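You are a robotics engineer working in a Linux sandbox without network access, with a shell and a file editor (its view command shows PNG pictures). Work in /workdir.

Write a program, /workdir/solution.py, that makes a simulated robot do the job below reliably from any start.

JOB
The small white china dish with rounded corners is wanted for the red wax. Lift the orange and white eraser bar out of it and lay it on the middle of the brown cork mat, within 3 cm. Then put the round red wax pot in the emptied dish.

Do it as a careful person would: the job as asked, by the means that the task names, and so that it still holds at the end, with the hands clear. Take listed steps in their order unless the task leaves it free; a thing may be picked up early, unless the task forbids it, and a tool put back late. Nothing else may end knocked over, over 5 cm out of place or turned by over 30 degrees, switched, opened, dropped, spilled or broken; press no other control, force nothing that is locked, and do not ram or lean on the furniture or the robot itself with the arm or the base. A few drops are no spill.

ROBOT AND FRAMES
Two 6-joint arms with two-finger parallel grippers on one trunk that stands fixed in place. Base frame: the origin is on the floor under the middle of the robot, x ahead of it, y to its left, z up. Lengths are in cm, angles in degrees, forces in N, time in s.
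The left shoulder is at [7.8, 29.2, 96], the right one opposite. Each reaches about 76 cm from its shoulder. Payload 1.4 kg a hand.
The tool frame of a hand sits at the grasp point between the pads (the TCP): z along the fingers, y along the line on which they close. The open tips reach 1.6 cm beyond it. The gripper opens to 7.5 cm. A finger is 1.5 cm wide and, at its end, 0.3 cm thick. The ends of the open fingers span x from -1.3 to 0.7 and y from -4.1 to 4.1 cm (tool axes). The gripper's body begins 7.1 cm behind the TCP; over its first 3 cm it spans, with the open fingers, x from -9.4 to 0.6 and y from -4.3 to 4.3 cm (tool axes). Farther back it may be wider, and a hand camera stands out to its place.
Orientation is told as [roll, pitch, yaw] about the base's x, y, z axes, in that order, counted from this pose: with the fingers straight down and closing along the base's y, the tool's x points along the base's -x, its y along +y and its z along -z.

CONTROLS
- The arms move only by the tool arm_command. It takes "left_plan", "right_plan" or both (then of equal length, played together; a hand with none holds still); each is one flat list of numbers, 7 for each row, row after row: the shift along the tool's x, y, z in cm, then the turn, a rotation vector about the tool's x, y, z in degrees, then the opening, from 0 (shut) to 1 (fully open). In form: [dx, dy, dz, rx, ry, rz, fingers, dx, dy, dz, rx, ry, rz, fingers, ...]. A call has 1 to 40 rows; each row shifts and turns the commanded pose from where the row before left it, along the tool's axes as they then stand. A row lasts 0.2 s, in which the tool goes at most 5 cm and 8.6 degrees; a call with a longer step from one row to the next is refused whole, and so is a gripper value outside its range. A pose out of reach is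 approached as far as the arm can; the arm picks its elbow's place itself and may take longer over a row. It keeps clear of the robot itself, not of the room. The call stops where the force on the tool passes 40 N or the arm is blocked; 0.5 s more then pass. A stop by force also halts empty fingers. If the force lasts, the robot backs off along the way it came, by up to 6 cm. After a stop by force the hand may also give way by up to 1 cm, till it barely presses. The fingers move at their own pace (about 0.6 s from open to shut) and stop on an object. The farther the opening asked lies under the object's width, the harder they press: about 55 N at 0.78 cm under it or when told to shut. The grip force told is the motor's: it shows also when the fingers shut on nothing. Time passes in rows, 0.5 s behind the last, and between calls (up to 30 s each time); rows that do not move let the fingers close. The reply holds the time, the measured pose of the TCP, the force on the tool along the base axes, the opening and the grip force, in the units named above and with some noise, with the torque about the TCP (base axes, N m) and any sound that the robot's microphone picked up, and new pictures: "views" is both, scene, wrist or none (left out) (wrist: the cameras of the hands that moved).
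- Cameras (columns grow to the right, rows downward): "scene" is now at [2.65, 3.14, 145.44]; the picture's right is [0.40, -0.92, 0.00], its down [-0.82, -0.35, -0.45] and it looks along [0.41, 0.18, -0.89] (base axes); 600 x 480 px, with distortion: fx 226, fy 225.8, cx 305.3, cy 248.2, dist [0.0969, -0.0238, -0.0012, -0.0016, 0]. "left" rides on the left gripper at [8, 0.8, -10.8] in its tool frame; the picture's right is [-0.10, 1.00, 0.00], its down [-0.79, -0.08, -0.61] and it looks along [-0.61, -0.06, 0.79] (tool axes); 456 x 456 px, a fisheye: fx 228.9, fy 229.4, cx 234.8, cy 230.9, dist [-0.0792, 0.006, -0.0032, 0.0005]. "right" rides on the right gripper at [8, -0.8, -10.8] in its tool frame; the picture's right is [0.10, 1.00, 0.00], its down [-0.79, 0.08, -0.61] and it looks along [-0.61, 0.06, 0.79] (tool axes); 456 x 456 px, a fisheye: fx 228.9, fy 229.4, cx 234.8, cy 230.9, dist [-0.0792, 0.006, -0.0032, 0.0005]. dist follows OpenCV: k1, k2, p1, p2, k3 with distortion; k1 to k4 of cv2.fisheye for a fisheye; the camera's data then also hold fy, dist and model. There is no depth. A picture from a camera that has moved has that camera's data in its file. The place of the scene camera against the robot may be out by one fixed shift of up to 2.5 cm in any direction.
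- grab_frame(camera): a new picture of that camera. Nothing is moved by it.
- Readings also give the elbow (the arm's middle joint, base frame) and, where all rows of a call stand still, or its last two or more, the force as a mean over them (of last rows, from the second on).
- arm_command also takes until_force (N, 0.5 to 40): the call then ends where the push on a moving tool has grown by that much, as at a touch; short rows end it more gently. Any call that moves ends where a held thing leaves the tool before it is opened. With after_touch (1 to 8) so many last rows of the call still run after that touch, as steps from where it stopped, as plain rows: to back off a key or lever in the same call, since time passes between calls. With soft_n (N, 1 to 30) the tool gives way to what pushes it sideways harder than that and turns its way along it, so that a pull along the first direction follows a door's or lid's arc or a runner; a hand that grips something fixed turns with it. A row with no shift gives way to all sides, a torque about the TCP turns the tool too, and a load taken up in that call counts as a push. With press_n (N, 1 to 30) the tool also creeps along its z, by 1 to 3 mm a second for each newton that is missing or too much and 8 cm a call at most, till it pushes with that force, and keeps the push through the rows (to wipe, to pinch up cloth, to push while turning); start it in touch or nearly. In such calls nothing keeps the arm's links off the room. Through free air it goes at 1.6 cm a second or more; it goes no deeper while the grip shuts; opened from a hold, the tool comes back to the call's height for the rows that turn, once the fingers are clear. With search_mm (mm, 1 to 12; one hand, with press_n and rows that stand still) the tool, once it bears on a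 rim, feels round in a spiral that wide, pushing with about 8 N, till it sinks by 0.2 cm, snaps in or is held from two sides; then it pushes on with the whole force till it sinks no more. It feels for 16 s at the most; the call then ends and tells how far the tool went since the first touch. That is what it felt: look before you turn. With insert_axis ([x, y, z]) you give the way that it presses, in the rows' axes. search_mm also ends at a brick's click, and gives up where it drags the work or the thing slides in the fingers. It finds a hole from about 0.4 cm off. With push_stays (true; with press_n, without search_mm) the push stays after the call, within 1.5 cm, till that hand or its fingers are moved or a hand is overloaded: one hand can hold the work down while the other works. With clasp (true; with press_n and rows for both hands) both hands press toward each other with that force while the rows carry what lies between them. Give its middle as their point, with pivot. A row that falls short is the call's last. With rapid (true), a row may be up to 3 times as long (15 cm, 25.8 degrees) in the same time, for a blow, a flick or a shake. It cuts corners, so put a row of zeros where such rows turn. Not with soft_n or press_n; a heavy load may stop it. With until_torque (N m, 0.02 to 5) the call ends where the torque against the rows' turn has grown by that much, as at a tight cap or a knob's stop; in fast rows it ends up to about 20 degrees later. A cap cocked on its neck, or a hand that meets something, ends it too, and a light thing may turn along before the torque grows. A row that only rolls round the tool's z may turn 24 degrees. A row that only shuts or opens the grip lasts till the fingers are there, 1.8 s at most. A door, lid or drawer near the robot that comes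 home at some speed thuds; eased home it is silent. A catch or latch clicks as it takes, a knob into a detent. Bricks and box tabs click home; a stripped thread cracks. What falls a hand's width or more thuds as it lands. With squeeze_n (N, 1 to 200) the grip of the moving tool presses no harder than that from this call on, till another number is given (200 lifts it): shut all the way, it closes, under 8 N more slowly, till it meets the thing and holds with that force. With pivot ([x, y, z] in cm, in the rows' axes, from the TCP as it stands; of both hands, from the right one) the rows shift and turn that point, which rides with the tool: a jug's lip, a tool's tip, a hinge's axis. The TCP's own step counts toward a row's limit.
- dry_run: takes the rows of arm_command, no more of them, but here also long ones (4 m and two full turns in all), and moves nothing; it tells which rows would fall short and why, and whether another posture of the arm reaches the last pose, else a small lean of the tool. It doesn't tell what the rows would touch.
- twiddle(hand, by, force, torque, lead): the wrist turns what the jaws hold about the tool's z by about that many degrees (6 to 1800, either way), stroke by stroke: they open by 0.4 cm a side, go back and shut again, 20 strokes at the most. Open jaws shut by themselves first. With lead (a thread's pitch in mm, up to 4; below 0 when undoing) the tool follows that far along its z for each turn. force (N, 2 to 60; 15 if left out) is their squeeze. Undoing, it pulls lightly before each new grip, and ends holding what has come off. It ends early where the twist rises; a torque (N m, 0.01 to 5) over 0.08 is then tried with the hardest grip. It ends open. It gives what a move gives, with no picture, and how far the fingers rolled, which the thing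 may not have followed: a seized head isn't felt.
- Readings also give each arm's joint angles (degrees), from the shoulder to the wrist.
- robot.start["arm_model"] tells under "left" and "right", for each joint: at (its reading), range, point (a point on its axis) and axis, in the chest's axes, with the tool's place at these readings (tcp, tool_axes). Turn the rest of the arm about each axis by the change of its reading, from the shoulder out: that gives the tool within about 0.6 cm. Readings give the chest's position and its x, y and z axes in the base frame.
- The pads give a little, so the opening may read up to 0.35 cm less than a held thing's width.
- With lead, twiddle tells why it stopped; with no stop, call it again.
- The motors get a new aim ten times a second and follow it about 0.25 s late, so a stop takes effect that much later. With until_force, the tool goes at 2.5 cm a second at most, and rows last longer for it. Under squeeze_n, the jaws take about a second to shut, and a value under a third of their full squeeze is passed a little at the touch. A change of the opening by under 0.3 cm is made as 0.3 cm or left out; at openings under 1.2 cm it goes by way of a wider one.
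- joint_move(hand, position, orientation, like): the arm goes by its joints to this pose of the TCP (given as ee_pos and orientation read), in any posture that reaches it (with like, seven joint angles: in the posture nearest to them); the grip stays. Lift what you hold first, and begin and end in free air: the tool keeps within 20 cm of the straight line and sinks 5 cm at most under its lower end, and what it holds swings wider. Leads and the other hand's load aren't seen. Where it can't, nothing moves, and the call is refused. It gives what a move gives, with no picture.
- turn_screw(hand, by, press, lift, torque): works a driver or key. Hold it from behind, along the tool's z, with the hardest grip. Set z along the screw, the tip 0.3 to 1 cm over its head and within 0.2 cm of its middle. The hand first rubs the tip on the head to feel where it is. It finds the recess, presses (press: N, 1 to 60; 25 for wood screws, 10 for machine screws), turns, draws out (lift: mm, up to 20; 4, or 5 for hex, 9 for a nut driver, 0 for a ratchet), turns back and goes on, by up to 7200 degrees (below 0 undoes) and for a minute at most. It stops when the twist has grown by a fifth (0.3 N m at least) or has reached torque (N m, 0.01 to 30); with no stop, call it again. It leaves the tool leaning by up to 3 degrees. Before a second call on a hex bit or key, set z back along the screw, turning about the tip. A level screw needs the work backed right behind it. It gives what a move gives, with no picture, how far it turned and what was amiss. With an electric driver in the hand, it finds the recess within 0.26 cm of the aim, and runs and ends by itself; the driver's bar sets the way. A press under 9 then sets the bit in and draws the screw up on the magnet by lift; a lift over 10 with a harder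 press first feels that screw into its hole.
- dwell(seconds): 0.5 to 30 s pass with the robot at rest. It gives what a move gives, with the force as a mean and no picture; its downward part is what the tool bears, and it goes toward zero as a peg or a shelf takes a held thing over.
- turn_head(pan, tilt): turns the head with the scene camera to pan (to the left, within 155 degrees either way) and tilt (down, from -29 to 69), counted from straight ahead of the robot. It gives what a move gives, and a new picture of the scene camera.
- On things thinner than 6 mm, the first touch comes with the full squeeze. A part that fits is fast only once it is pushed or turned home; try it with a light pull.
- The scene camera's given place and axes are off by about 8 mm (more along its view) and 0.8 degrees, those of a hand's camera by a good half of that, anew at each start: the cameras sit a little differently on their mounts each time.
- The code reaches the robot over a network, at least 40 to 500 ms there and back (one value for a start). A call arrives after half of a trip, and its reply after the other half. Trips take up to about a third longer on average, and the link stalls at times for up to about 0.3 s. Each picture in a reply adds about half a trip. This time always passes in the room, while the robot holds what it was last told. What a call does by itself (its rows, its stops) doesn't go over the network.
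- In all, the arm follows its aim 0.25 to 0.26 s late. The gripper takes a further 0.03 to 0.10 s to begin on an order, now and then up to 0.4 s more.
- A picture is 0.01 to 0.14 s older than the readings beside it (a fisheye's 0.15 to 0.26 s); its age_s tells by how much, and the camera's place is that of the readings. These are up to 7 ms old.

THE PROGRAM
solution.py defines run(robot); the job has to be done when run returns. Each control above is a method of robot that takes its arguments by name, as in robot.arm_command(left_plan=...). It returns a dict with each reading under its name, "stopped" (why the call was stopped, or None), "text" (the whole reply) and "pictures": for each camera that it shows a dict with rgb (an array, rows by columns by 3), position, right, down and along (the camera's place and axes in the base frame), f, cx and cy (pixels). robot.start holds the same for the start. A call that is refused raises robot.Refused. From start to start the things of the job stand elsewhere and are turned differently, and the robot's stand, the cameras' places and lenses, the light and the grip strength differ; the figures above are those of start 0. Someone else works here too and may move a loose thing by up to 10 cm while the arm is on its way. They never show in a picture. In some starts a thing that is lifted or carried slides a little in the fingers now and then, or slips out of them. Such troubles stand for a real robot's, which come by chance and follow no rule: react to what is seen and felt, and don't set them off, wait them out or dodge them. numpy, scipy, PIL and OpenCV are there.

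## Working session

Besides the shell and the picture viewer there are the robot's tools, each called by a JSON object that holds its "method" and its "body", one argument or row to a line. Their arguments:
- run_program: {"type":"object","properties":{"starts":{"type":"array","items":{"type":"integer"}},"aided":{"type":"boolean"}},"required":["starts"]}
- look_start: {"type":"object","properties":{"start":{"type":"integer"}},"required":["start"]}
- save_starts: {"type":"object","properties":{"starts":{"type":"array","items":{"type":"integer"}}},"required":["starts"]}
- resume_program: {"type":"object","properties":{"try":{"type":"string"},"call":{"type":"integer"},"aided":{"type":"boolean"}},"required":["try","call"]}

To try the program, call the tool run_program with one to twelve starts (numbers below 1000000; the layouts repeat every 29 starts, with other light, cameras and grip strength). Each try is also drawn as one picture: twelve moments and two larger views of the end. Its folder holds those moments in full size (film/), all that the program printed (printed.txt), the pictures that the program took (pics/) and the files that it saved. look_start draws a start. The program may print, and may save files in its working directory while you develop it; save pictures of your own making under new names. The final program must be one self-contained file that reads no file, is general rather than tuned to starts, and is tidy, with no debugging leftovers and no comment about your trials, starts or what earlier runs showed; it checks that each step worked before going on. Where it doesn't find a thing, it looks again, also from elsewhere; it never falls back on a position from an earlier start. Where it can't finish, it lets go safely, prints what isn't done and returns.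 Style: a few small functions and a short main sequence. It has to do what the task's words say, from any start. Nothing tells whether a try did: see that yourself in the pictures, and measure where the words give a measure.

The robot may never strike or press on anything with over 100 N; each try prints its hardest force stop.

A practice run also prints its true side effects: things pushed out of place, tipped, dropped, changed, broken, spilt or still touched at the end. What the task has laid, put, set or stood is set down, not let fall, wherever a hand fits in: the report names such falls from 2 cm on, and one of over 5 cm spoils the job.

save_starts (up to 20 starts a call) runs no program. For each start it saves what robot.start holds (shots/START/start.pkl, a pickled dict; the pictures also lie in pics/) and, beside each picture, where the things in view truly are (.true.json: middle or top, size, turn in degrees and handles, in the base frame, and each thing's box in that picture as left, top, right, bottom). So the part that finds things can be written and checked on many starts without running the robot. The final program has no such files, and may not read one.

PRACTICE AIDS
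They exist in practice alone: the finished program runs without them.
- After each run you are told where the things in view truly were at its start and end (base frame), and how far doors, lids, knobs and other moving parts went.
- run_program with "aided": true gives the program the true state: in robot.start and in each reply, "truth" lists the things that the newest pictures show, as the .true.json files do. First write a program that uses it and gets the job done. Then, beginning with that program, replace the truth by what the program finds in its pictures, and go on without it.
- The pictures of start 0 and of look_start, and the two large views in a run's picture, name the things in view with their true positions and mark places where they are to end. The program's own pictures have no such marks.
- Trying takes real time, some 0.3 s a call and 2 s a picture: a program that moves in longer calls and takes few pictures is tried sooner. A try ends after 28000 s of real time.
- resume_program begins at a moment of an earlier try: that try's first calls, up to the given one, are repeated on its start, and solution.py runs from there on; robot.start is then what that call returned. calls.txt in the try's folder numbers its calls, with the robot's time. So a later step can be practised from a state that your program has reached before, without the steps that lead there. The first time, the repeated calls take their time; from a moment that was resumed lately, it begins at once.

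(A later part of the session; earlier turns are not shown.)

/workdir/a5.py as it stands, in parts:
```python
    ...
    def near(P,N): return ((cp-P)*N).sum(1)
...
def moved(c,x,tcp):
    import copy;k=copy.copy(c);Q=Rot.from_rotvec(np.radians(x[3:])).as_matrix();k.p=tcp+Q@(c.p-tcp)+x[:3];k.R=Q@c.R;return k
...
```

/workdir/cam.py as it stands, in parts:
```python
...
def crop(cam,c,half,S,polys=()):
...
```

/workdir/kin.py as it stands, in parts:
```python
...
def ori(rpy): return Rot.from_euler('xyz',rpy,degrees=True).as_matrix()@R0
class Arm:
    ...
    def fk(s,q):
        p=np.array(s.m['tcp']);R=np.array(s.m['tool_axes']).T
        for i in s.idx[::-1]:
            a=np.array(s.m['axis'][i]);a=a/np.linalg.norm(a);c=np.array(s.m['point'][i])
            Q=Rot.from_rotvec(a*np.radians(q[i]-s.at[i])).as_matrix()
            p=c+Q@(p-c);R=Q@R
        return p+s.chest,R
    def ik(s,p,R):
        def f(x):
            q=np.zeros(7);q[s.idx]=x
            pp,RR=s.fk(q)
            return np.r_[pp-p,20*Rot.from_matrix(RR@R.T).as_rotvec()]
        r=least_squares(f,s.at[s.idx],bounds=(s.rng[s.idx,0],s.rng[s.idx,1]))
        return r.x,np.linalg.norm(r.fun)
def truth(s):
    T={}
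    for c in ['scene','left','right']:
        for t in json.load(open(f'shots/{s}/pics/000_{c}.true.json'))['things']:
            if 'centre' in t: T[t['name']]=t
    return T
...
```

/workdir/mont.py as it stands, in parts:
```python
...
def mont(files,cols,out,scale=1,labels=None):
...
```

View /workdir/v/m1.png

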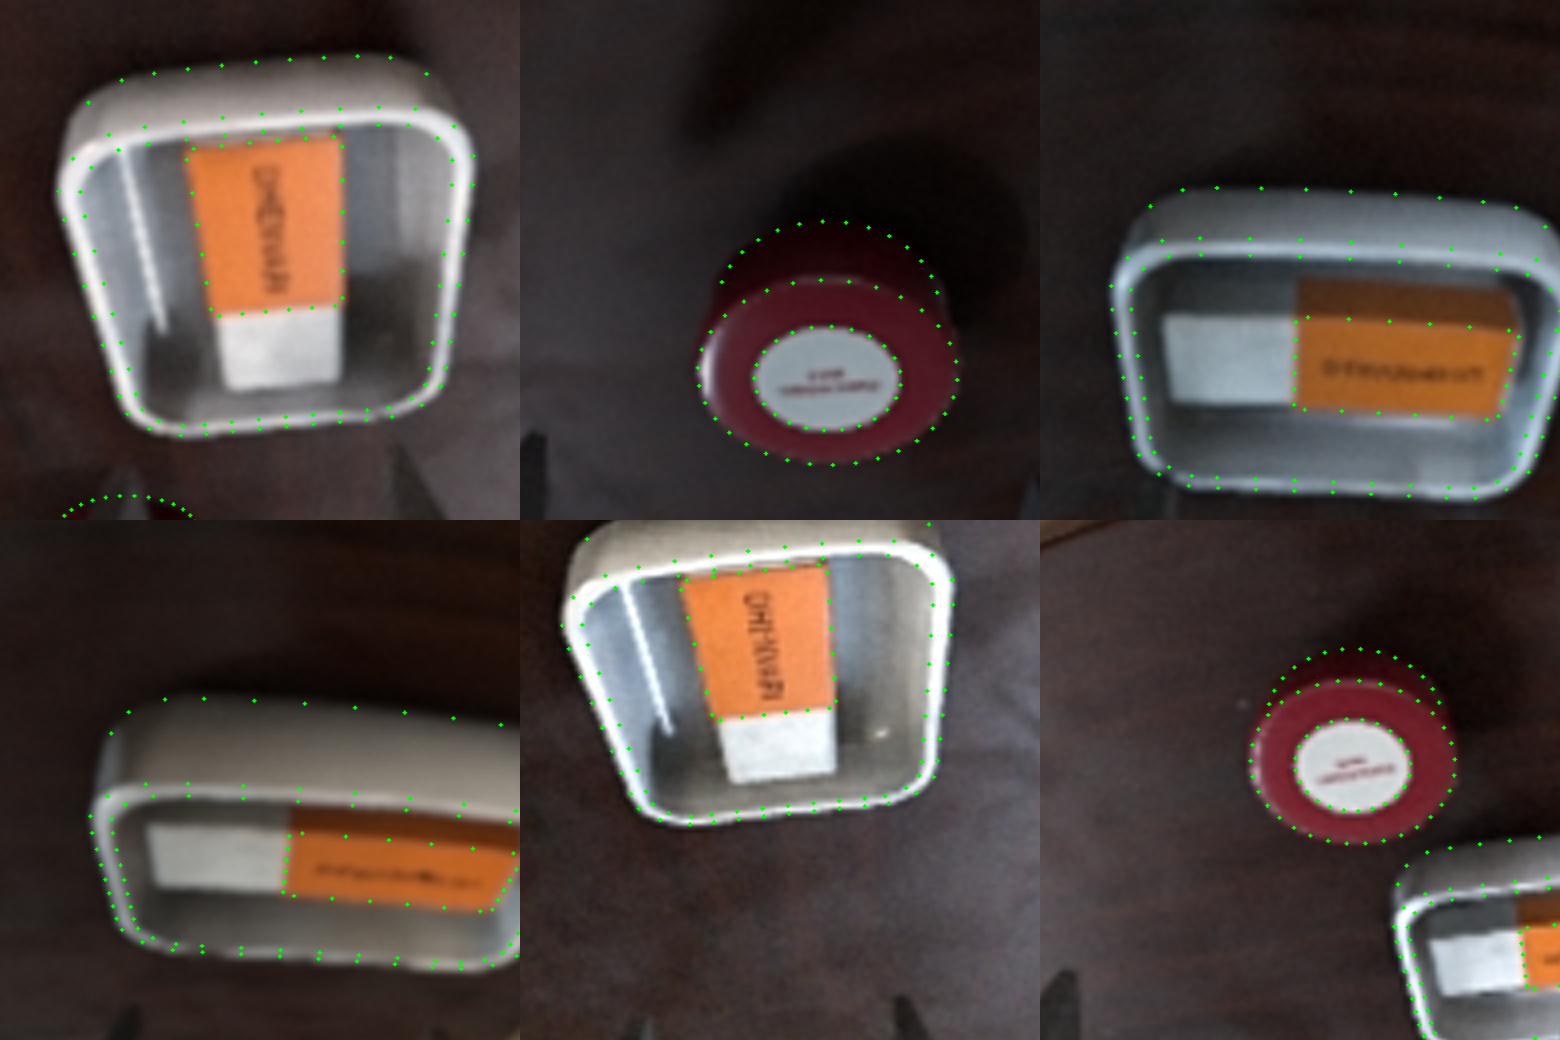

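```bash
cd /workdir; cat > a7.py <<'E'
from kin import *
import re
np.set_printoptions(precision=2,suppress=True,linewidth=200)
d=pickle.load(open('shots/0/start.pkl','rb'));A={h:Arm(d['arm_model'][h],d['chest position']) for h in ['left','right']}
LOG=pickle.load(open('runs/004_start0/log.pkl','rb'));prev={}
for l in LOG:
    if 'hand' not in l: continue
    h=l['hand'];r=l['reply'];a=A[h];p=np.array(r[h+'_ee_pos']);R=ori(r[h+'_orientation'])
    qm,_=a.ik(p,R);qc,_=a.ik(l['cmd'][0],l['cmd'][1]);qr=np.array(r[h+'_joint angles'])
    if h in prev and np.abs(qc-prev[h]).max()>.3: print(h[0],l['tag'][:5].ljust(5),'dq',(qc-prev[h]).round(0),'lag',qc-qm,'fk err',np.linalg.norm(a.fk(qr)[0]-p).round(2))
    prev[h]=qc
out={}
for s in [1,2,3,5,7,8,10,11]:
    d=pickle.load(open(f'shots/{s}/start.pkl','rb'));A={h:Arm(d['arm_model'][h],d['chest position']) for h in ['left','right']}
    for h in A:
        L=[]
        for l in pickle.load(open(f'runs/005_start{s}/log.pkl','rb')):
            if l.get('hand')!=h: continue
            r=l['reply'];a=A[h];L.append(a.ik(l['cmd'][0],l['cmd'][1])[0]-a.ik(np.array(r[h+'_ee_pos']),ori(r[h+'_orientation']))[0])
        L=np.array(L);print(s,h[0],'min',L.min(0),'max',L.max(0))
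E
python3 a7.py
```

```text
l park  dq [-37. -25.  21.   4.  -0. -37.] lag [ 0.08 -0.8   0.48  0.41 -0.39 -0.02] fk err 0.05
l mat   dq [ 26.  24.   8. -50. -10. -17.] lag [-0.02  0.51 -0.2  -0.68 -0.57 -0.51] fk err 0.06
l up    dq [  2.  -1. -14.  14.   1.   2.] lag [ 0.25 -0.37 -0.93  0.53  0.14  0.36] fk err 0.04
l dish  dq [ 18.  25. -41.  13.   6.  17.] lag [-0.08  0.89 -1.04  0.71  0.26  0.08] fk err 0.03
l dish  dq [ 0.  1.  7. -8. -0. -0.] lag [-0.01  1.   -0.46  0.19  0.42  0.13] fk err 0.06
l dish  dq [ 0.  2.  3. -5. -0.  0.] lag [ 0.    0.78 -0.17 -0.07  0.35  0.06] fk err 0.04
l up    dq [  0.  -3. -14.  17.   0.   0.] lag [-0.03 -0.85 -0.82  0.61  0.22  0.13] fk err 0.1
l park  dq [-46. -49.  51.  18.   4.  -2.] lag [-0.39 -0.06 -0.05  0.34  0.36 -0.19] fk err 0.02
r pot   dq [ 43.  39. -33. -26.  -2.  18.] lag [ 0.43  0.35 -0.14 -0.15  0.36  0.12] fk err 0.03
r pot   dq [ 0.  2.  6. -8.  0.  0.] lag [ 0.29  0.18  1.41 -1.11  0.29  0.07] fk err 0.04
r pot   dq [-0.  2.  3. -5.  0. -0.] lag [ 0.31  0.03  1.05 -0.82  0.37  0.1 ] fk err 0.07
r up    dq [ 0. -3. -6.  9.  0.  0.] lag [ 0.23 -1.24 -0.21  0.53  0.11  0.07] fk err 0.02
r dish  dq [ 18.  11. -20.   9.  -1.  -1.] lag [ 0.34  0.9  -0.83  0.32  0.07  0.02] fk err 0.05
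r dish  dq [-0.  1.  7. -8. -0.  0.] lag [ 0.36  0.76  0.39 -0.45  0.08 -0.07] fk err 0.06
r up    dq [  0.  -1. -17.  18.   0.  -0.] lag [ 0.38 -0.25  0.43 -0.2   0.13  0.08] fk err 0.05
1 l min [ 0.   -0.82 -0.72 -1.79 -0.24 -0.13] max [ 0.19  0.75  2.8  -0.07  0.24  0.27]
1 r min [-0.51 -0.44 -2.11 -0.82 -0.64 -0.65] max [0.23 1.95 1.1  1.32 0.4  0.2 ]
2 l min [ 0.14  0.09 -0.88 -0.39 -0.35 -0.33] max [0.2  1.11 0.16 0.52 0.53 0.28]
2 r min [-0.32 -0.89 -0.21 -1.24 -0.38 -0.53] max [0.12 0.65 2.63 0.05 0.12 0.57]
3 l min [ 0.08  0.45 -0.95 -0.33 -0.53 -0.44] max [ 0.14  1.54 -0.3   0.58  0.36  0.28]
3 r min [-0.46 -0.67 -0.88 -0.56 -0.64 -0.56] max [0.28 1.01 0.5  0.35 0.3  0.15]
5 l min [ 0.    0.63 -0.69 -0.54 -0.29 -0.41] max [0.18 0.84 0.54 0.19 0.37 0.11]
5 r min [-0.12 -0.82 -0.26 -1.47 -0.65 -0.57] max [ 0.06  0.64  2.02 -0.05  0.21  0.07]
7 l min [ 0.13  0.04 -0.1  -0.71 -0.25 -0.16] max [ 0.25  0.85  1.53 -0.3   0.54  0.49]
7 r min [-0.26 -0.92 -0.7  -0.76 -0.65 -0.59] max [0.16 0.8  0.52 0.18 0.24 0.11]
8 l min [ 0.05  0.96 -2.36 -0.36 -0.31 -0.29] max [ 0.34  1.69 -0.13  1.19  0.52  0.36]
8 r min [-0.1  -0.82 -1.12 -0.59 -0.28 -0.51] max [0.41 1.22 0.74 0.97 0.46 0.29]
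10 l min [ 0.23  0.53 -1.75 -0.39 -0.23 -0.55] max [ 0.36  1.71 -0.13  0.53  0.46  0.38]
10 r min [-0.14 -1.42 -0.15 -0.91 -0.28 -0.16] max [ 0.71  0.61  1.27 -0.38  0.42  0.32]
11 l min [-0.02  0.5  -0.78 -0.7  -0.26 -0.42] max [0.14 0.76 0.73 0.12 0.36 0.13]
11 r min [-0.33 -0.69 -2.12 -0.3  -0.84 -0.46] max [0.2  1.7  0.53 1.42 0.17 0.22]
```

```bash
cd /workdir; mkdir -p src; cat > src/p1.py <<'E'
"""Move the eraser from the china dish to the middle of the cork mat, then put the wax pot in the dish.

Things are found as colour patches and then measured by fitting their known outlines to the edges in
the picture. The same fit tells how far the hand is off its readings in height and tilt, so every
approach is steered by what the hand's own camera sees. Lengths are in cm, angles in degrees.
"""
from collections import namedtuple

import cv2
import numpy as np
from scipy.spatial.transform import Rotation

DESK = 76.0
UP = np.array([0.0, 0.0, 1.0])
WORK_AREA = np.array([[22.0, -48.0], [78.0, 38.0]])


class Setback(Exception):
    """A step did not work; it may be tried again."""


# ---------------------------------------------------------------- geometry

def turn(vector):
    return Rotation.from_rotvec(vector, degrees=True).as_matrix()


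def heading(yaw):
    return np.array([np.cos(np.radians(yaw)), np.sin(np.radians(yaw)), 0.0])


def wrap(angle, period=360):
    return (angle + period / 2) % period - period / 2


def apart(a, b):
    """Horizontal distance of two points or poses."""
    return float(np.hypot(a[0] - b[0], a[1] - b[1]))


# ---------------------------------------------------------------- the things

HIDDEN, FAINT, BOLD = 0, 1, 2


def ring(size, radius, z, colour, far, near, shift=0.0, hollow=False):
    """Edge samples round a level rounded rectangle that has more of the colour inside (or, if hollow,
    outside). far and near tell how well the edge shows where it faces away from or toward a camera.
    A row holds: point, normal, colour, far, near."""
    core = np.array(size) / 2 - radius
    flat = []
    for angle in np.arange(0, 360, 15):
        normal = heading(angle)[:2].round(9)
        if angle % 90:
            if radius > 0.8 and (angle % 30 == 15 or not core.any()):
                flat.append((np.sign(normal) * core + radius * normal, normal))
        else:
            side = core * np.abs(normal[::-1])
            for part in np.linspace(-0.85, 0.85, 7) if core.any() else [0]:
                flat.append(((core + radius) * normal + part * side, normal))
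    sign = -1 if hollow else 1
    return np.array([[p[0] + shift, p[1], z, *(sign * n), 0, colour, far, near] for p, n in flat])


class Shape:
    """A kind of thing. Its pose is [x, y, z of its foot, yaw of its long side]."""

    def __init__(self, name, size, colour, levels, turns, rings):
        self.name, self.size, self.colour, self.levels, self.turns = name, np.array(size), colour, levels, turns
        edges = np.vstack(rings)
        self.points, self.normals = edges[:, :3], edges[:, 3:6]
        self.colours, self.far, self.near = edges[:, 6:].astype(int).T

    def placed(self, pose):
        axes = turn(UP * pose[3])
        return self.points @ axes.T + pose[:3], self.normals @ axes.T

    def outside(self, pose, points, radius):
        """Horizontal distance of the points from the thing's outline, negative within it."""
        over = np.abs((points - pose[:3]) @ turn(UP * pose[3]))[..., :2] - self.size[:2] / 2 + radius
        return np.linalg.norm(over.clip(0), axis=-1) + over.max(axis=-1).clip(None, 0) - radius


WHITE, RED, ORANGE, BROWN = range(4)

MAT = Shape("cork mat", (16.0, 12.0, 0.6), BROWN, (0.2, 0.28, 0.38), (0, 90), [
    ring((16.0, 12.0), 1.0, 0.6, BROWN, BOLD, BOLD)])
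DISH = Shape("dish", (7.5, 6.0, 2.0), WHITE, (0.27, 0.37, 0.5), (0, 90), [
    ring((7.55, 6.04), 1.27, 2.0, WHITE, BOLD, FAINT),
    ring((6.91, 5.4), 0.95, 2.0, WHITE, FAINT, FAINT, hollow=True),
    ring((7.39, 5.89), 1.27, 0.4, WHITE, HIDDEN, BOLD)])
POT = Shape("wax pot", (4.3, 4.3, 1.8), RED, (0.1, 0.2, 0.32), (0,), [
    ring((4.2, 4.2), 2.1, 1.8, RED, BOLD, FAINT),
    ring((2.36, 2.36), 1.18, 1.8, WHITE, BOLD, BOLD),
    ring((3.88, 3.88), 1.94, 0.0, RED, HIDDEN, BOLD)])
ERASER = Shape("eraser", (6.2, 2.2, 1.2), ORANGE, (0.2, 0.32, 0.45), (0, 90, 180, 270), [
    ring((3.77, 2.25), 0.0, 1.2, ORANGE, BOLD, BOLD, shift=-1.08),
    ring((2.3, 2.2), 0.0, 1.2, WHITE, FAINT, FAINT, shift=1.95)])


# ---------------------------------------------------------------- seeing

def colour_maps(rgb):
    """For each colour: a map to find its edges in, and one, less dependent on light, for its patches."""
    r, g, b = np.moveaxis(cv2.GaussianBlur(rgb.astype(np.float32), (0, 0), 0.6), 2, 0)
    white, red = np.minimum(np.minimum(r, g), b), r - g - (g - b).clip(0)
    orange = np.minimum(r - g, 3 * (g - b))
    brown = np.minimum(r, 4 * (r - b))
    return (white, red, orange, brown), (white / 255, red / (r + g + 40), orange / (g + 70), brown / 255)


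class View:
    """A picture with its camera. error holds how far the camera is off what is told of it: in height,
    and in tilt about the base's x and y round the pivot. certainty is that error's inverse covariance."""

    def __init__(self, picture, pivot=None, mount=0.0, error=(0, 0, 0), spread=(1.5, 0.5, 0.5)):
        self.rgb = picture["rgb"]
        self.edge_maps, self.patch_maps = colour_maps(self.rgb)
        self.position = np.array(picture["position"]) + mount
        self.axes = np.array([picture[k] for k in ("right", "down", "along")]).T
        self.lens = np.array([[picture["f"], 0, picture["cx"]], [0, picture["fy"], picture["cy"]], [0, 0, 1]])
        self.dist, self.fisheye = np.array(picture["dist"], float), picture["model"] == "fisheye"
        self.pivot = self.position if pivot is None else pivot
        self.error, self.certainty = np.array(error, float), np.diag(1 / np.square(spread))

    def camera(self, error=None):
        lift, *tilt = self.error if error is None else error
        tilted = turn([*tilt, 0])
        return self.pivot + tilted @ (self.position - self.pivot) + lift * UP, tilted @ self.axes

    def project(self, points, error=None):
        position, axes = self.camera(error)
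        local = (points - position) @ axes
        local[:, 2] = local[:, 2].clip(0.1)
        model = cv2.fisheye if self.fisheye else cv2
        return model.projectPoints(local[:, None], np.zeros(3), np.zeros(3), self.lens, self.dist)[0][:, 0]

    def rays(self, pixels):
        model = cv2.fisheye if self.fisheye else cv2
        flat = model.undistortPoints(np.array(pixels, float).reshape(-1, 1, 2), self.lens, self.dist)[:, 0]
        rays = np.c_[flat, np.ones(len(flat))] @ self.camera()[1].T
        return rays / np.linalg.norm(rays, axis=1, keepdims=True)

    def onto(self, pixels, z):
        """Where the pixels' rays meet the level z."""
        position, rays = self.camera()[0], self.rays(pixels)
        return position + rays * (z - position[2]) / rays[:, 2:].clip(None, -0.05)

    def shows(self, pixels):
        middle = np.array(self.rgb.shape[1::-1]) / 2
        off = (pixels - middle) / (middle - 6)
        return (np.linalg.norm(off, axis=1) if self.fisheye else np.abs(off).max(axis=1)) < 1

    def edges(self, points, normals, colours, error, reach):
        """Look up to reach pixels across each edge for the steepest fall of its colour.
        Gives the pixels found, the directions across and how clear each edge is (0 to 1)."""
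        pixels = self.project(points, error)
        along = self.project(points + 0.02 * np.cross(UP, normals), error) - pixels
        across = along[:, ::-1] * [-1, 1] / (np.linalg.norm(along, axis=1, keepdims=True) + 1e-9)
        steps = np.arange(-reach - 1, reach + 1.01, 0.25)
        lines = (pixels[:, None] + steps[:, None] * across[:, None]).astype(np.float32)
        values = np.zeros(lines.shape[:2], np.float32)
        for colour in set(colours):
            mine = colours == colour
            values[mine] = cv2.remap(self.edge_maps[colour], lines[mine], None, cv2.INTER_CUBIC)
        falls, steps = (values[:, :-8] - values[:, 8:]) / 2, steps[4:-4]
        best = (falls * np.exp(-0.35 * (steps / reach) ** 2)).argmax(axis=1)
        clear = ((falls[np.arange(len(best)), best] - 2) / 10).clip(0, 1)
        clear *= (best > 0) & (best < len(steps) - 1) & self.shows(pixels)
        return pixels + steps[best, None] * across, across, clear


Fit = namedtuple("Fit", "score pose error certainty")


def fit(view, shape, pose, z_spread):
    """Draw the shape onto the picture's edges, starting from the pose. The score is the share of its
    edges that are then matched."""
    guess = np.r_[pose, view.error]
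    state, prior = guess.copy(), np.diag([0.02, 0.02, z_spread ** -2, 0.001, 0, 0, 0])
    prior[4:, 4:] = view.certainty
    extent = np.ptp(view.project(shape.placed(pose)[0]), axis=0).mean()
    for share in (0.13, 0.09, 0.05, 0.03, 0.02, 0):
        reach = float(np.clip(share * extent, 1.75, 14))
        points, normals = shape.placed(state[:4])
        facing = ((view.camera(state[4:])[0] - points) * normals).sum(axis=1) > 0
        used = np.where(facing, shape.near, shape.far) >= (BOLD if share > 0.04 else FAINT)
        found, across, clear = view.edges(points[used], normals[used], shape.colours[used], state[4:], reach)

        def misses(trial):
            return ((view.project(shape.placed(trial[:4])[0][used], trial[4:]) - found) * across).sum(axis=1)

        miss = misses(state)
        slopes = np.array([misses(state + 0.01 * unit) - miss for unit in np.eye(7)]).T / 0.01
        step = np.zeros(7)
        for scale in reach * np.array([1, 0.5, 0.3, 0.3]):
            weights = clear / (1 + ((miss + slopes @ step) / scale) ** 2) / max(1, reach / 2) ** 2
            total = slopes.T @ (weights[:, None] * slopes) + prior
            step = -np.linalg.solve(total, slopes.T @ (weights * miss) + prior @ (state - guess))
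        state += step
    score = np.mean(clear * (np.abs(miss + slopes @ step) < 1.0))
    return Fit(score, state[:4], state[4:], np.linalg.inv(np.linalg.inv(total)[4:, 4:]))


def candidates(view, shape):
    """Rough poses of the patches in the work area that have the shape's colour and about its size."""
    own = shape.colours == shape.colour
    poses = []
    for level in shape.levels:
        mask = (view.patch_maps[shape.colour] > level).astype(np.uint8)
        for contour in cv2.findContours(mask, cv2.RETR_LIST, cv2.CHAIN_APPROX_SIMPLE)[0]:
            hull = cv2.convexHull(contour)
            if cv2.contourArea(hull) < 12:
                continue
            outline = view.onto(hull, DESK + shape.size[2] / 2)[:, :2].astype(np.float32)
            middle, sides, yaw = cv2.minAreaRect(outline)
            if max(sides) > 1.5 * shape.size[0] + 3 or (np.clip(middle, *WORK_AREA) != middle).any():
                continue
            for extra in shape.turns:
                pose = np.array([*middle, DESK, yaw + extra])
                pose[:2] += pose[:2] - shape.placed(pose)[0][own, :2].mean(axis=0)
                expected = cv2.convexHull(view.project(shape.placed(pose)[0][own]).astype(np.float32))
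                known = any(apart(pose, p) < 0.4 and abs(wrap(pose[3] - p[3])) < 8 for p in poses)
                if not known and 0.35 < cv2.contourArea(hull) / (cv2.contourArea(expected) + 1) < 1.8:
                    poses.append(pose)
    return poses
E
cat > t1.py <<'E'
import sys,pickle,time,numpy as np
sys.path.insert(0,'src');from p1 import *
import a5
from kin import ori
np.set_printoptions(precision=2,suppress=True,linewidth=200)
D=pickle.load(open('pnp.pkl','rb'));D2={(d[0],d[1]):d for d in pickle.load(open('pnp2.pkl','rb'))[0]}
N={DISH:'china paint palette',POT:'sealed wax pot',MAT:'cork piercing mat',ERASER:'eraser'}
res={}
t0=time.time()
for d in D:
    d=D2.get((d[0],d[1]),d)
    s,tag,c,T,tcp,x,sc,l=d;h=l['hand']
    shapes=[DISH,ERASER] if tag.startswith('dish') else [POT] if tag.startswith('pot') else [MAT]
    v=View(l['reply']['pictures'][h],tcp,spread=(.8,2.5,2.5));k=a5.moved(c,x,tcp)
    for sh in shapes:
        C=candidates(v,sh)
        for p in C: p[2]=DESK+(0.4 if sh is ERASER else 0)
        F=sorted([fit(v,sh,p,.1) for p in C],key=lambda f:-f.score)
        if not F: print(s,tag,sh.name,'none');continue
        f=F[0];v.error,v.certainty=f.error,f.certainty
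        cp,ca=v.camera();t=np.array(T[N[sh]]['centre']);t[2]=T[N[sh]]['foot_top_z'][0]
        got=k.p+k.R@ca.T@(f.pose[:3]-cp);e=(got-t)@turn(UP*l['reply'][h+'_orientation'][2])
        other=[g.score for g in F if apart(g.pose,f.pose)>1 or (sh is not POT and abs(wrap(g.pose[3]-f.pose[3],360 if sh is ERASER else 180))>20)]
        ye=wrap(f.pose[3]+x[5]+45,360 if sh is ERASER else 180) if sh is not POT else 0
        row=np.r_[e,ye,f.error[1:]-x[3:5],f.score,max(other+[0]),len(C)]
        res.setdefault((tag,sh.name),[]).append(row)
        if np.abs(e).max()>.3 or abs(ye)>3: print(s,tag,sh.name,row,int(sc))
for k,r in res.items():
    r=np.array(r);print(k,'med',np.median(r,0)[:6],'sd',r.std(0)[:6],'score min %.2f other max %.2f n %d'%(r[:,6].min(),r[:,7].max(),r[:,8].max()))
print(time.time()-t0)
E
python3 t1.py
```

```text
1 dishL83 dish [ 0.54  0.02 -0.13  0.22 -5.57 -4.2   0.67  0.44  6.  ] 142
1 dishL81 eraser [ 0.65  0.01  0.06 -0.15 -0.25 -0.11  0.41  0.35  4.  ] 123
1 dishR85 dish [ 1.73 -1.14 -2.51 89.75  4.41 -3.65  0.74  0.66  4.  ] 181
1 dishR85 eraser [   1.95    2.87   -2.53 -179.26    4.33   -3.7     0.42    0.35    4.  ] 181
2 pot87 wax pot [-0.25 -0.    0.34  0.    0.3  -0.25  0.71  0.02  5.  ] 61
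2 pot80 wax pot [-0.33  0.06  0.24  0.   -2.37 -1.5   0.69  0.    2.  ] 43
3 matR0.5 cork mat [ 0.49 -0.01 -0.12 -0.12  1.54 -0.9   0.8   0.7   2.  ] 83
3 pot87 wax pot [-0.37 -0.01  0.28  0.   -0.49 -0.91  0.73  0.    4.  ] 46
3 pot83 wax pot [-0.35 -0.01  0.18  0.   -0.41 -0.42  0.74  0.    4.  ] 46
3 dishR85 dish [ 1.2   0.04 -0.15  1.58  7.11 -7.58  0.6   0.36  2.  ] 167
3 dishR85 eraser [ 1.29  0.02 -0.26 -2.18  7.05 -7.61  0.37  0.31 20.  ] 167
3 dishR82 dish [ 1.69  0.04 -0.16  3.19  6.87 -6.89  0.58  0.46  9.  ] 157
3 dishR82 eraser none
5 dishL87 eraser [ -2.35  -0.     0.18 179.42   0.23  -0.63   0.62   0.44  16.  ] 155
5 dishL83 dish [ 0.93 -0.03 -0.11 -0.43 -4.83 -6.1   0.6   0.45  8.  ] 145
5 dishL83 eraser [ 0.96 -0.05 -0.07 -0.17 -4.86 -6.12  0.39  0.39  4.  ] 145
5 dishL81 dish [ 1.23 -0.02 -0.11 -0.89 -5.06 -6.07  0.57  0.5   6.  ] 143
5 dishL81 eraser [ 0.56 -0.04 -0.   -0.4  -5.08 -6.06  0.59  0.3   4.  ] 143
5 pot87 wax pot [-0.14 -0.01  0.34  0.    0.61 -0.97  0.9   0.1   6.  ] 169
5 pot83 wax pot [-0.21 -0.04  0.35  0.    1.45 -1.12  0.84  0.02  3.  ] 154
7 dishL83 dish [ 0.91 -0.02 -0.17 -0.91 -5.59 -5.35  0.67  0.47  2.  ] 149
7 dishL83 eraser [ -2.16   0.02   0.29 178.81  -5.48  -5.28   0.52   0.43   4.  ] 149
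7 dishL81 eraser [ 0.84 -0.   -0.02 -0.21  0.15  0.23  0.42  0.31  8.  ] 150
7 dishR85 dish [ 0.63  0.01 -0.06  0.86  6.68 -7.06  0.7   0.5   6.  ] 187
7 dishR82 dish [  0.81   0.96  -0.5  -89.36   3.05  -4.04   0.61   0.51   5.  ] 188
7 dishR82 eraser [   1.96    2.56   -0.6  -170.14    3.     -4.05    0.28    0.21    4.  ] 188
8 dishL83 eraser [ -1.39   0.04   0.08 177.1    0.23  -0.2    0.4    0.38   8.  ] 166
8 dishL81 eraser [ 1.31 -0.03  0.04 -0.65  0.35 -0.34  0.45  0.36  4.  ] 159
10 dishL87 dish [ 0.7   0.02 -0.17 -0.17 -6.16 -5.12  0.67  0.36  6.  ] 155
10 dishL83 dish [ 1.05  0.01 -0.16 -0.3  -6.18 -5.21  0.66  0.47  4.  ] 151
10 dishL83 eraser [ 0.53  0.02 -0.05 -0.05 -6.16 -5.23  0.59  0.37  4.  ] 151
10 dishL81 dish [  3.86   0.07  -1.78 -89.4    6.     6.17   0.58   0.53   6.  ] 146
10 dishL81 eraser [  2.9   -1.5   -1.89 -89.65   5.99   6.13   0.43   0.26   4.  ] 146
10 pot87 wax pot [-0.22 -0.07  0.33  0.    1.43 -1.59  0.91  0.02  6.  ] 108
11 dishL83 eraser [ -2.2    0.07   0.06 179.49  -0.52   0.59   0.63   0.42   4.  ] 168
11 dishL81 dish [ 0.74 -0.02 -0.12 -1.55 -4.94 -5.62  0.64  0.51  6.  ] 164
11 dishL81 eraser [ -2.23   0.06   0.38 178.13  -5.01  -5.68   0.39   0.38   4.  ] 164
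11 pot87 wax pot [-0.36 -0.01  0.44  0.   -0.64 -1.17  0.89  0.1   4.  ] 55
11 pot83 wax pot [-0.38 -0.01  0.39  0.   -1.16 -1.08  0.82  0.02  4.  ] 52
11 pot80 wax pot [-0.28  0.22  0.31  0.   -0.61 -0.43  0.85  0.01  5.  ] 55
('matL0.5', 'cork mat') med [-0.03  0.01  0.07  0.32 -0.71  0.78] sd [0.01 0.01 0.01 0.19 0.35 0.44] score min 0.71 other max 0.43 n 8
('dishL87', 'dish') med [-0.01  0.02  0.01  0.14 -0.48  0.09] sd [0.23 0.02 0.07 0.21 2.01 1.78] score min 0.67 other max 0.68 n 8
('dishL87', 'eraser') med [-0.03  0.02  0.03 -0.06 -0.63 -0.03] sd [ 0.77  0.01  0.06 59.36  1.96  1.72] score min 0.62 other max 0.64 n 16
('dishL83', 'dish') med [ 0.38  0.01 -0.08 -0.13 -4.11 -3.8 ] sd [0.43 0.02 0.08 0.32 2.46 2.55] score min 0.60 other max 0.70 n 10
('dishL83', 'eraser') med [-0.07  0.02  0.05 -0.06 -3.75 -3.32] sd [ 1.13  0.03  0.1  86.48  2.43  2.51] score min 0.39 other max 0.64 n 8
('dishL81', 'dish') med [ 0.02 -0.   -0.01 -0.06 -0.22 -0.21] sd [ 1.27  0.03  0.58 29.48  3.24  3.57] score min 0.57 other max 0.57 n 8
('dishL81', 'eraser') med [ 0.6   0.    0.04 -0.34 -0.27 -0.29] sd [ 1.35  0.5   0.66 69.68  3.25  3.57] score min 0.39 other max 0.64 n 8
('matR0.5', 'cork mat') med [-0.09  0.01  0.05 -0.24  0.49  0.22] sd [0.21 0.02 0.07 0.08 0.4  0.41] score min 0.73 other max 0.70 n 8
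('pot87', 'wax pot') med [-0.21 -0.01  0.31  0.    0.45 -1.36] sd [0.1  0.02 0.12 0.   0.94 0.57] score min 0.71 other max 0.10 n 8
('pot83', 'wax pot') med [-0.16 -0.02  0.13  0.    0.76 -0.75] sd [0.15 0.03 0.16 0.   1.18 0.89] score min 0.69 other max 0.22 n 6
('pot80', 'wax pot') med [-0.21 -0.01  0.14  0.    1.11 -0.85] sd [0.14 0.09 0.14 0.   1.31 0.61] score min 0.69 other max 0.18 n 5
('dishR85', 'dish') med [ 0.09 -0.01 -0.03  0.48  2.66 -1.86] sd [ 0.64  0.38  0.83 29.54  2.75  3.14] score min 0.60 other max 0.69 n 6
('dishR85', 'eraser') med [-0.04  0.02  0.01 -0.53  2.31 -2.01] sd [ 0.75  0.94  0.84 59.13  2.75  3.03] score min 0.37 other max 0.67 n 20
('dishR82', 'dish') med [-0.01 -0.    0.01  0.    0.55 -0.05] sd [ 0.6   0.32  0.18 29.72  2.13  2.54] score min 0.58 other max 0.74 n 9
('dishR82', 'eraser') med [-0.    0.02 -0.01 -0.71  0.31 -0.21] sd [ 0.7   0.89  0.22 59.3   0.93  1.4 ] score min 0.28 other max 0.66 n 9
5.680322647094727
```

```bash
cd /workdir; cat > t2.py <<'E'
import sys,pickle,time,numpy as np
sys.path.insert(0,'src');from p1 import *
from cam import crop;from mont import mont
D=pickle.load(open('pnp.pkl','rb'));ims=[]
for s,tag,c,T,tcp,x,sc,l in D:
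    if (s,tag) not in[(5,'dishL83'),(3,'dishR82'),(10,'dishL81'),(1,'dishR85'),(11,'pot87'),(5,'pot83')]: continue
    sh=DISH if tag.startswith('dish') else POT
    v=View(l['reply']['pictures'][l['hand']],tcp,spread=(.8,2.5,2.5));C=candidates(v,sh)
    F=[fit(v,sh,p,.1) for p in C];i=np.argmax([f.score for f in F]);f=F[i]
    P,Nn=sh.placed(f.pose);u=v.project(P,f.error)
    fo,ac,cl=v.edges(P,Nn,sh.colours,f.error,1.75)
    ims.append(crop(c,u.mean(0),65 if sh is DISH else 32,4 if sh is DISH else 8,[(u,(0,255,0),1),(v.project(sh.placed(C[i])[0]),(255,0,0),1)]+([(fo[cl>.3],(0,255,255),1)] if sh is POT else [])))
mont(ims,3,'v/m1.png')
E
python3 t2.py
```

```text
(no output)
```

View /workdir/v/m1.png

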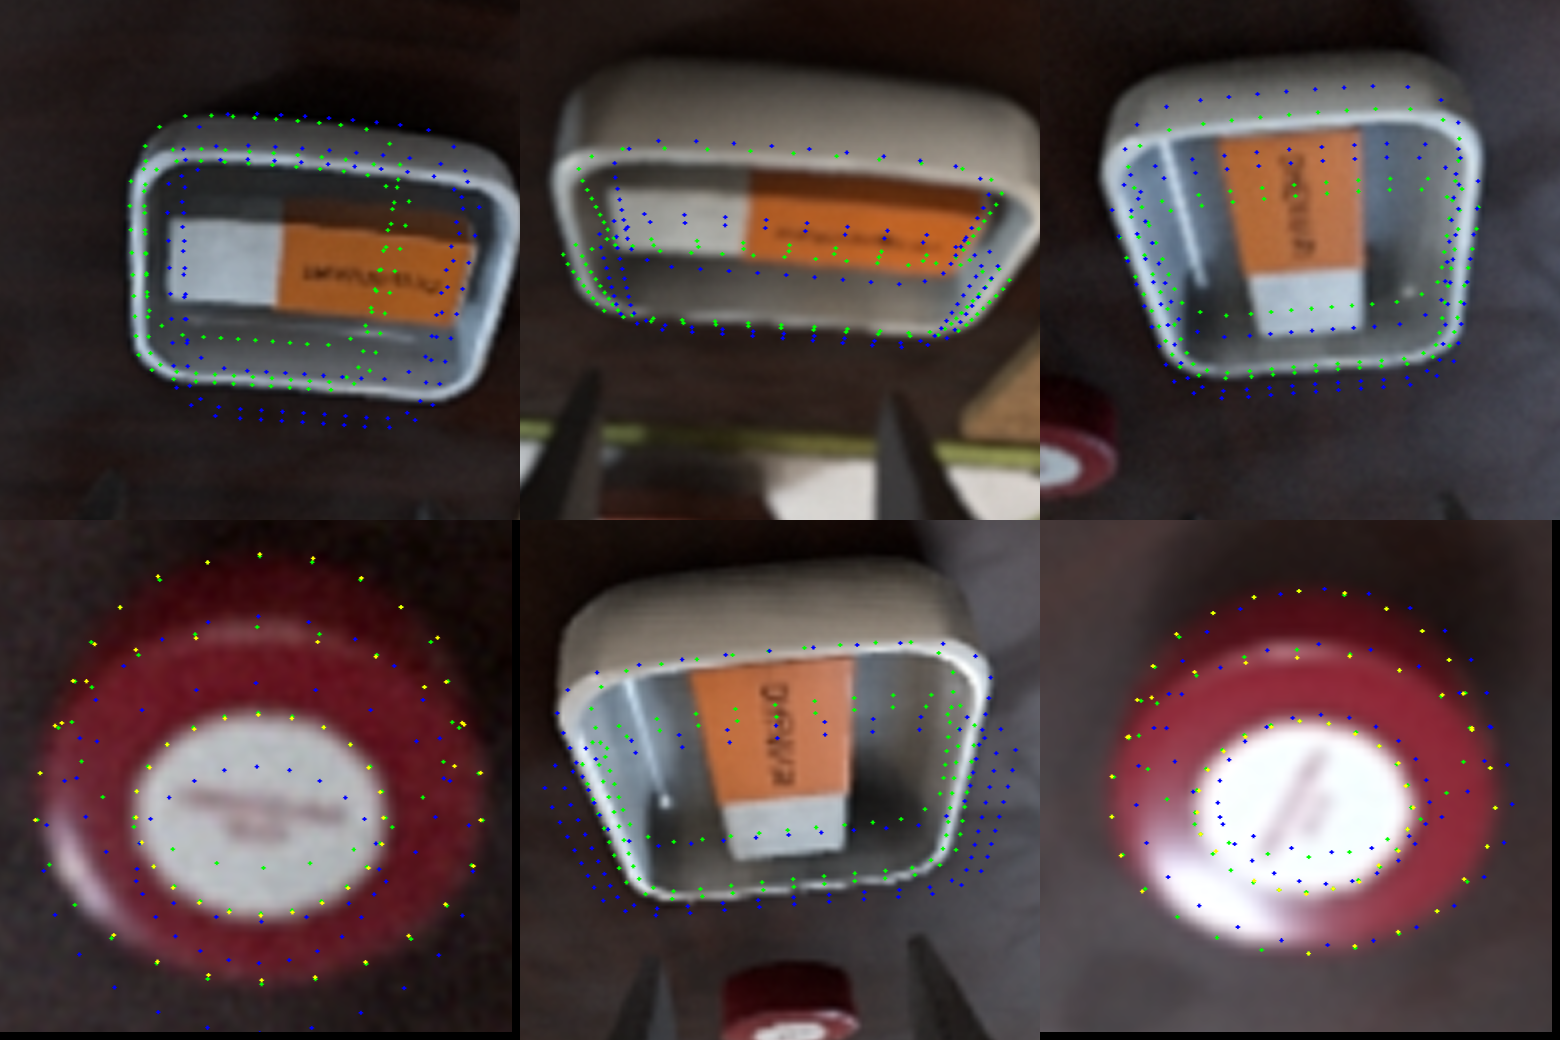

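```bash
cd /workdir; python3 - <<'E'
s=open('src/p1.py').read()
s=s[:s.index('def candidates')]+'''def candidates(view, shape):
    """Rough poses of the patches in the work area that have the shape's colour and about its size.
    A patch may take in the wall that faces the camera, so it is measured from its far sides."""
    own = shape.points[shape.colours == shape.colour]
    middle, half = (own.max(axis=0) + own.min(axis=0))[:2] / 2, np.ptp(own, axis=0)[:2] / 2
    camera, poses = view.camera()[0], []
    for level in shape.levels:
        mask = (view.patch_maps[shape.colour] > level).astype(np.uint8)
        for contour in cv2.findContours(mask, cv2.RETR_LIST, cv2.CHAIN_APPROX_SIMPLE)[0]:
            hull = cv2.convexHull(contour)
            if cv2.contourArea(hull) < 10:
                continue
            outline = view.onto(hull, DESK + shape.size[2]) - camera
            centre, sides, yaw = cv2.minAreaRect((outline + camera)[:, :2].astype(np.float32))
            if (np.clip(centre, *WORK_AREA) != centre).any() or not 0.25 < np.prod(sides) / np.prod(2 * half) < 2.6:
                continue
            for extra in shape.turns:
                axes = turn(UP * (yaw + extra))[:2, :2]
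                low, high = np.percentile(outline[:, :2] @ axes, [0, 100], axis=0)
                local = np.where(low > 0, high - half, np.where(high < 0, low + half, (low + high) / 2))
                pose = np.array([*(camera[:2] + axes @ (local - middle)), DESK, yaw + extra])
                if not any(apart(pose, p) < 0.3 and abs(wrap(pose[3] - p[3])) < 8 for p in poses):
                    poses.append(pose)
    return poses
'''
s=s.replace('ring((4.2, 4.2), 2.1,','ring((4.28, 4.28), 2.14,').replace('ring((2.36, 2.36), 1.18','ring((2.4, 2.4), 1.2').replace('ring((3.88, 3.88), 1.94','ring((3.96, 3.96), 1.98')
open('src/p1.py','w').write(s)
E
python3 t1.py | grep -v "^[0-9]* dish.* eraser"
cat > t3.py <<'E'
import sys,pickle,time,numpy as np
sys.path.insert(0,'src');from p1 import *
from kin import truth
np.set_printoptions(precision=2,suppress=True,linewidth=200)
N={DISH:'china paint palette',POT:'sealed wax pot',MAT:'cork piercing mat',ERASER:'eraser'}
P=[(f'park{s}',s,pickle.load(open(f'runs/005_start{s}/log.pkl','rb'))[0]['reply']['pictures']['scene']) for s in [1,2,3,5,7,8,10,11]]
P+=[(f'start{s}',s,pickle.load(open(f'shots/{s}/start.pkl','rb'))['pictures']['scene']) for s in range(29)]
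R={}
for n,s,p in P:
    T=truth(s);v=View(p)
    for sh in N:
        F=[fit(v,sh,c,.1) for c in candidates(v,sh)];t=T[N[sh]]['centre']
        R.setdefault(sh.name,[]).append((max([f.score for f in F if apart(f.pose,t)<4]+[0]),max([f.score for f in F if apart(f.pose,t)>=4]+[0]),min([apart(f.pose,t) for f in F]+[9])))
for k,r in R.items():
    r=np.array(r);print(k,'\n true ',(r[:,0]*100).astype(int),'\n false',(r[:,1]*100).astype(int),'\n err',r[:8,2])
E
python3 t3.py
```

```text
3 matR0.5 cork mat [ 0.49 -0.02 -0.13 -0.03  1.5  -0.81  0.8   0.7  10.  ] 83
('matL0.5', 'cork mat') med [-0.03  0.    0.06  0.3  -0.61  0.85] sd [0.01 0.01 0.01 0.18 0.37 0.47] score min 0.71 other max 0.52 n 10
('dishL87', 'dish') med [-0.01  0.01  0.01  0.17 -0.36  0.15] sd [0.03 0.02 0.03 0.21 0.44 0.43] score min 0.99 other max 0.63 n 14
('dishL87', 'eraser') med [-0.04  0.01  0.03 -0.06 -0.46  0.07] sd [0.05 0.02 0.04 0.19 0.45 0.41] score min 1.00 other max 0.65 n 20
('dishL83', 'dish') med [-0.02  0.    0.02 -0.04 -0.21 -0.02] sd [0.03 0.01 0.02 0.22 0.32 0.27] score min 0.94 other max 0.64 n 16
('dishL83', 'eraser') med [-0.04  0.    0.02 -0.01 -0.27 -0.09] sd [0.04 0.02 0.03 0.2  0.33 0.27] score min 0.98 other max 0.64 n 12
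('dishL81', 'dish') med [-0.03  0.    0.03 -0.02 -0.19 -0.17] sd [0.04 0.01 0.02 0.2  0.26 0.33] score min 0.88 other max 0.56 n 16
('dishL81', 'eraser') med [-0.05  0.01  0.03 -0.01 -0.23 -0.25] sd [0.05 0.02 0.03 0.21 0.26 0.34] score min 0.98 other max 0.64 n 8
('matR0.5', 'cork mat') med [-0.07  0.01  0.04 -0.22  0.43  0.25] sd [0.21 0.02 0.08 0.11 0.4  0.39] score min 0.74 other max 0.70 n 22
('pot87', 'wax pot') med [-0.03  0.    0.04  0.    0.47 -1.44] sd [0.09 0.02 0.11 0.   1.   0.53] score min 0.72 other max 0.45 n 14
('pot83', 'wax pot') med [-0.03 -0.01 -0.03  0.    1.18 -0.87] sd [0.14 0.02 0.14 0.   1.21 0.93] score min 0.69 other max 0.41 n 11
('pot80', 'wax pot') med [-0.   -0.   -0.02  0.    1.23 -0.88] sd [0.15 0.06 0.13 0.   1.29 0.61] score min 0.69 other max 0.22 n 10
('dishR85', 'dish') med [-0.02 -0.01  0.03 -0.02  0.52 -0.01] sd [0.03 0.01 0.04 0.19 0.23 0.13] score min 0.94 other max 0.65 n 20
('dishR85', 'eraser') med [-0.01  0.02 -0.01 -0.39  0.31 -0.19] sd [0.05 0.01 0.05 0.21 0.21 0.14] score min 0.95 other max 0.67 n 31
('dishR82', 'dish') med [-0.03 -0.01  0.02 -0.08  0.49  0.14] sd [0.04 0.01 0.03 0.3  0.3  0.19] score min 0.93 other max 0.75 n 24
('dishR82', 'eraser') med [-0.02  0.02 -0.   -0.85  0.31 -0.05] sd [0.05 0.01 0.04 0.32 0.27 0.19] score min 0.92 other max 0.66 n 16
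10.497652292251587
dish 
 true  [67 79 73 69 71 63 83 88 71 63 76 27 81  0 84 75 68 74 86 79  0 77 68 79 72 28 78 75 75 78 94 85 86 82 63 69 85] 
 false [22 21 21 72 28 39 31 33  0 35 31 27 24 79 32 22 44 18 33 30 86 29 35 30 30 26 33 33 27 69 22 31 15 32 41 40 30] 
 err [0.55 2.03 0.6  3.95 1.58 1.91 0.47 1.74]
wax pot 
 true  [59 53 46  0 82 82 50 77  0  0 39  0 61  6 77 69  0  7  0 75  0 60 76 76 60 82 48  0 80 10 67 11  7  0 69 50 12] 
 false [16 14  7 61 12  7  2 23 20 18 14  0 23 66  3  8  2  3  2 22 71  3 45 19 43 17 12 13  2  2 19  2  1  6 19 22 42] 
 err [1.95 2.   1.6  4.17 1.62 0.8  0.51 1.61]
cork mat 
 true  [100 100 100 100 100 100 100 100  96  90 100   0  99  94  55   0  70   0  94  80  92   0   0  77  92  97  97  92  97  89 100  75  60  70 100  99   0] 
 false [40 48 56 48 33 49 48  4 47 58 59 17 31 42 35 32 47 43 57 20 43 33 38 53 41  0 43 42 42 41 45 32 41 55 55 33 38] 
 err [0.55 1.28 1.5  2.96 2.6  1.   0.27 0.87]
eraser 
 true  [ 96 100  99  68  99  98  99 100  97  96 100  85 100  62  99  97  97  90  99 100  65 100  99  99  99  74  97  99 100  99 100  97  99  99  99  99  99] 
 false [43 39 41 99  8 66  0 31  0 55 44 14 22 97  0 18 51  0  0 24 96  0  0  0  0 69 56 13 37 35  0  0 10  0 26 11 10] 
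 err [1.   0.62 0.27 2.25 1.08 1.72 0.3  1.16]
```

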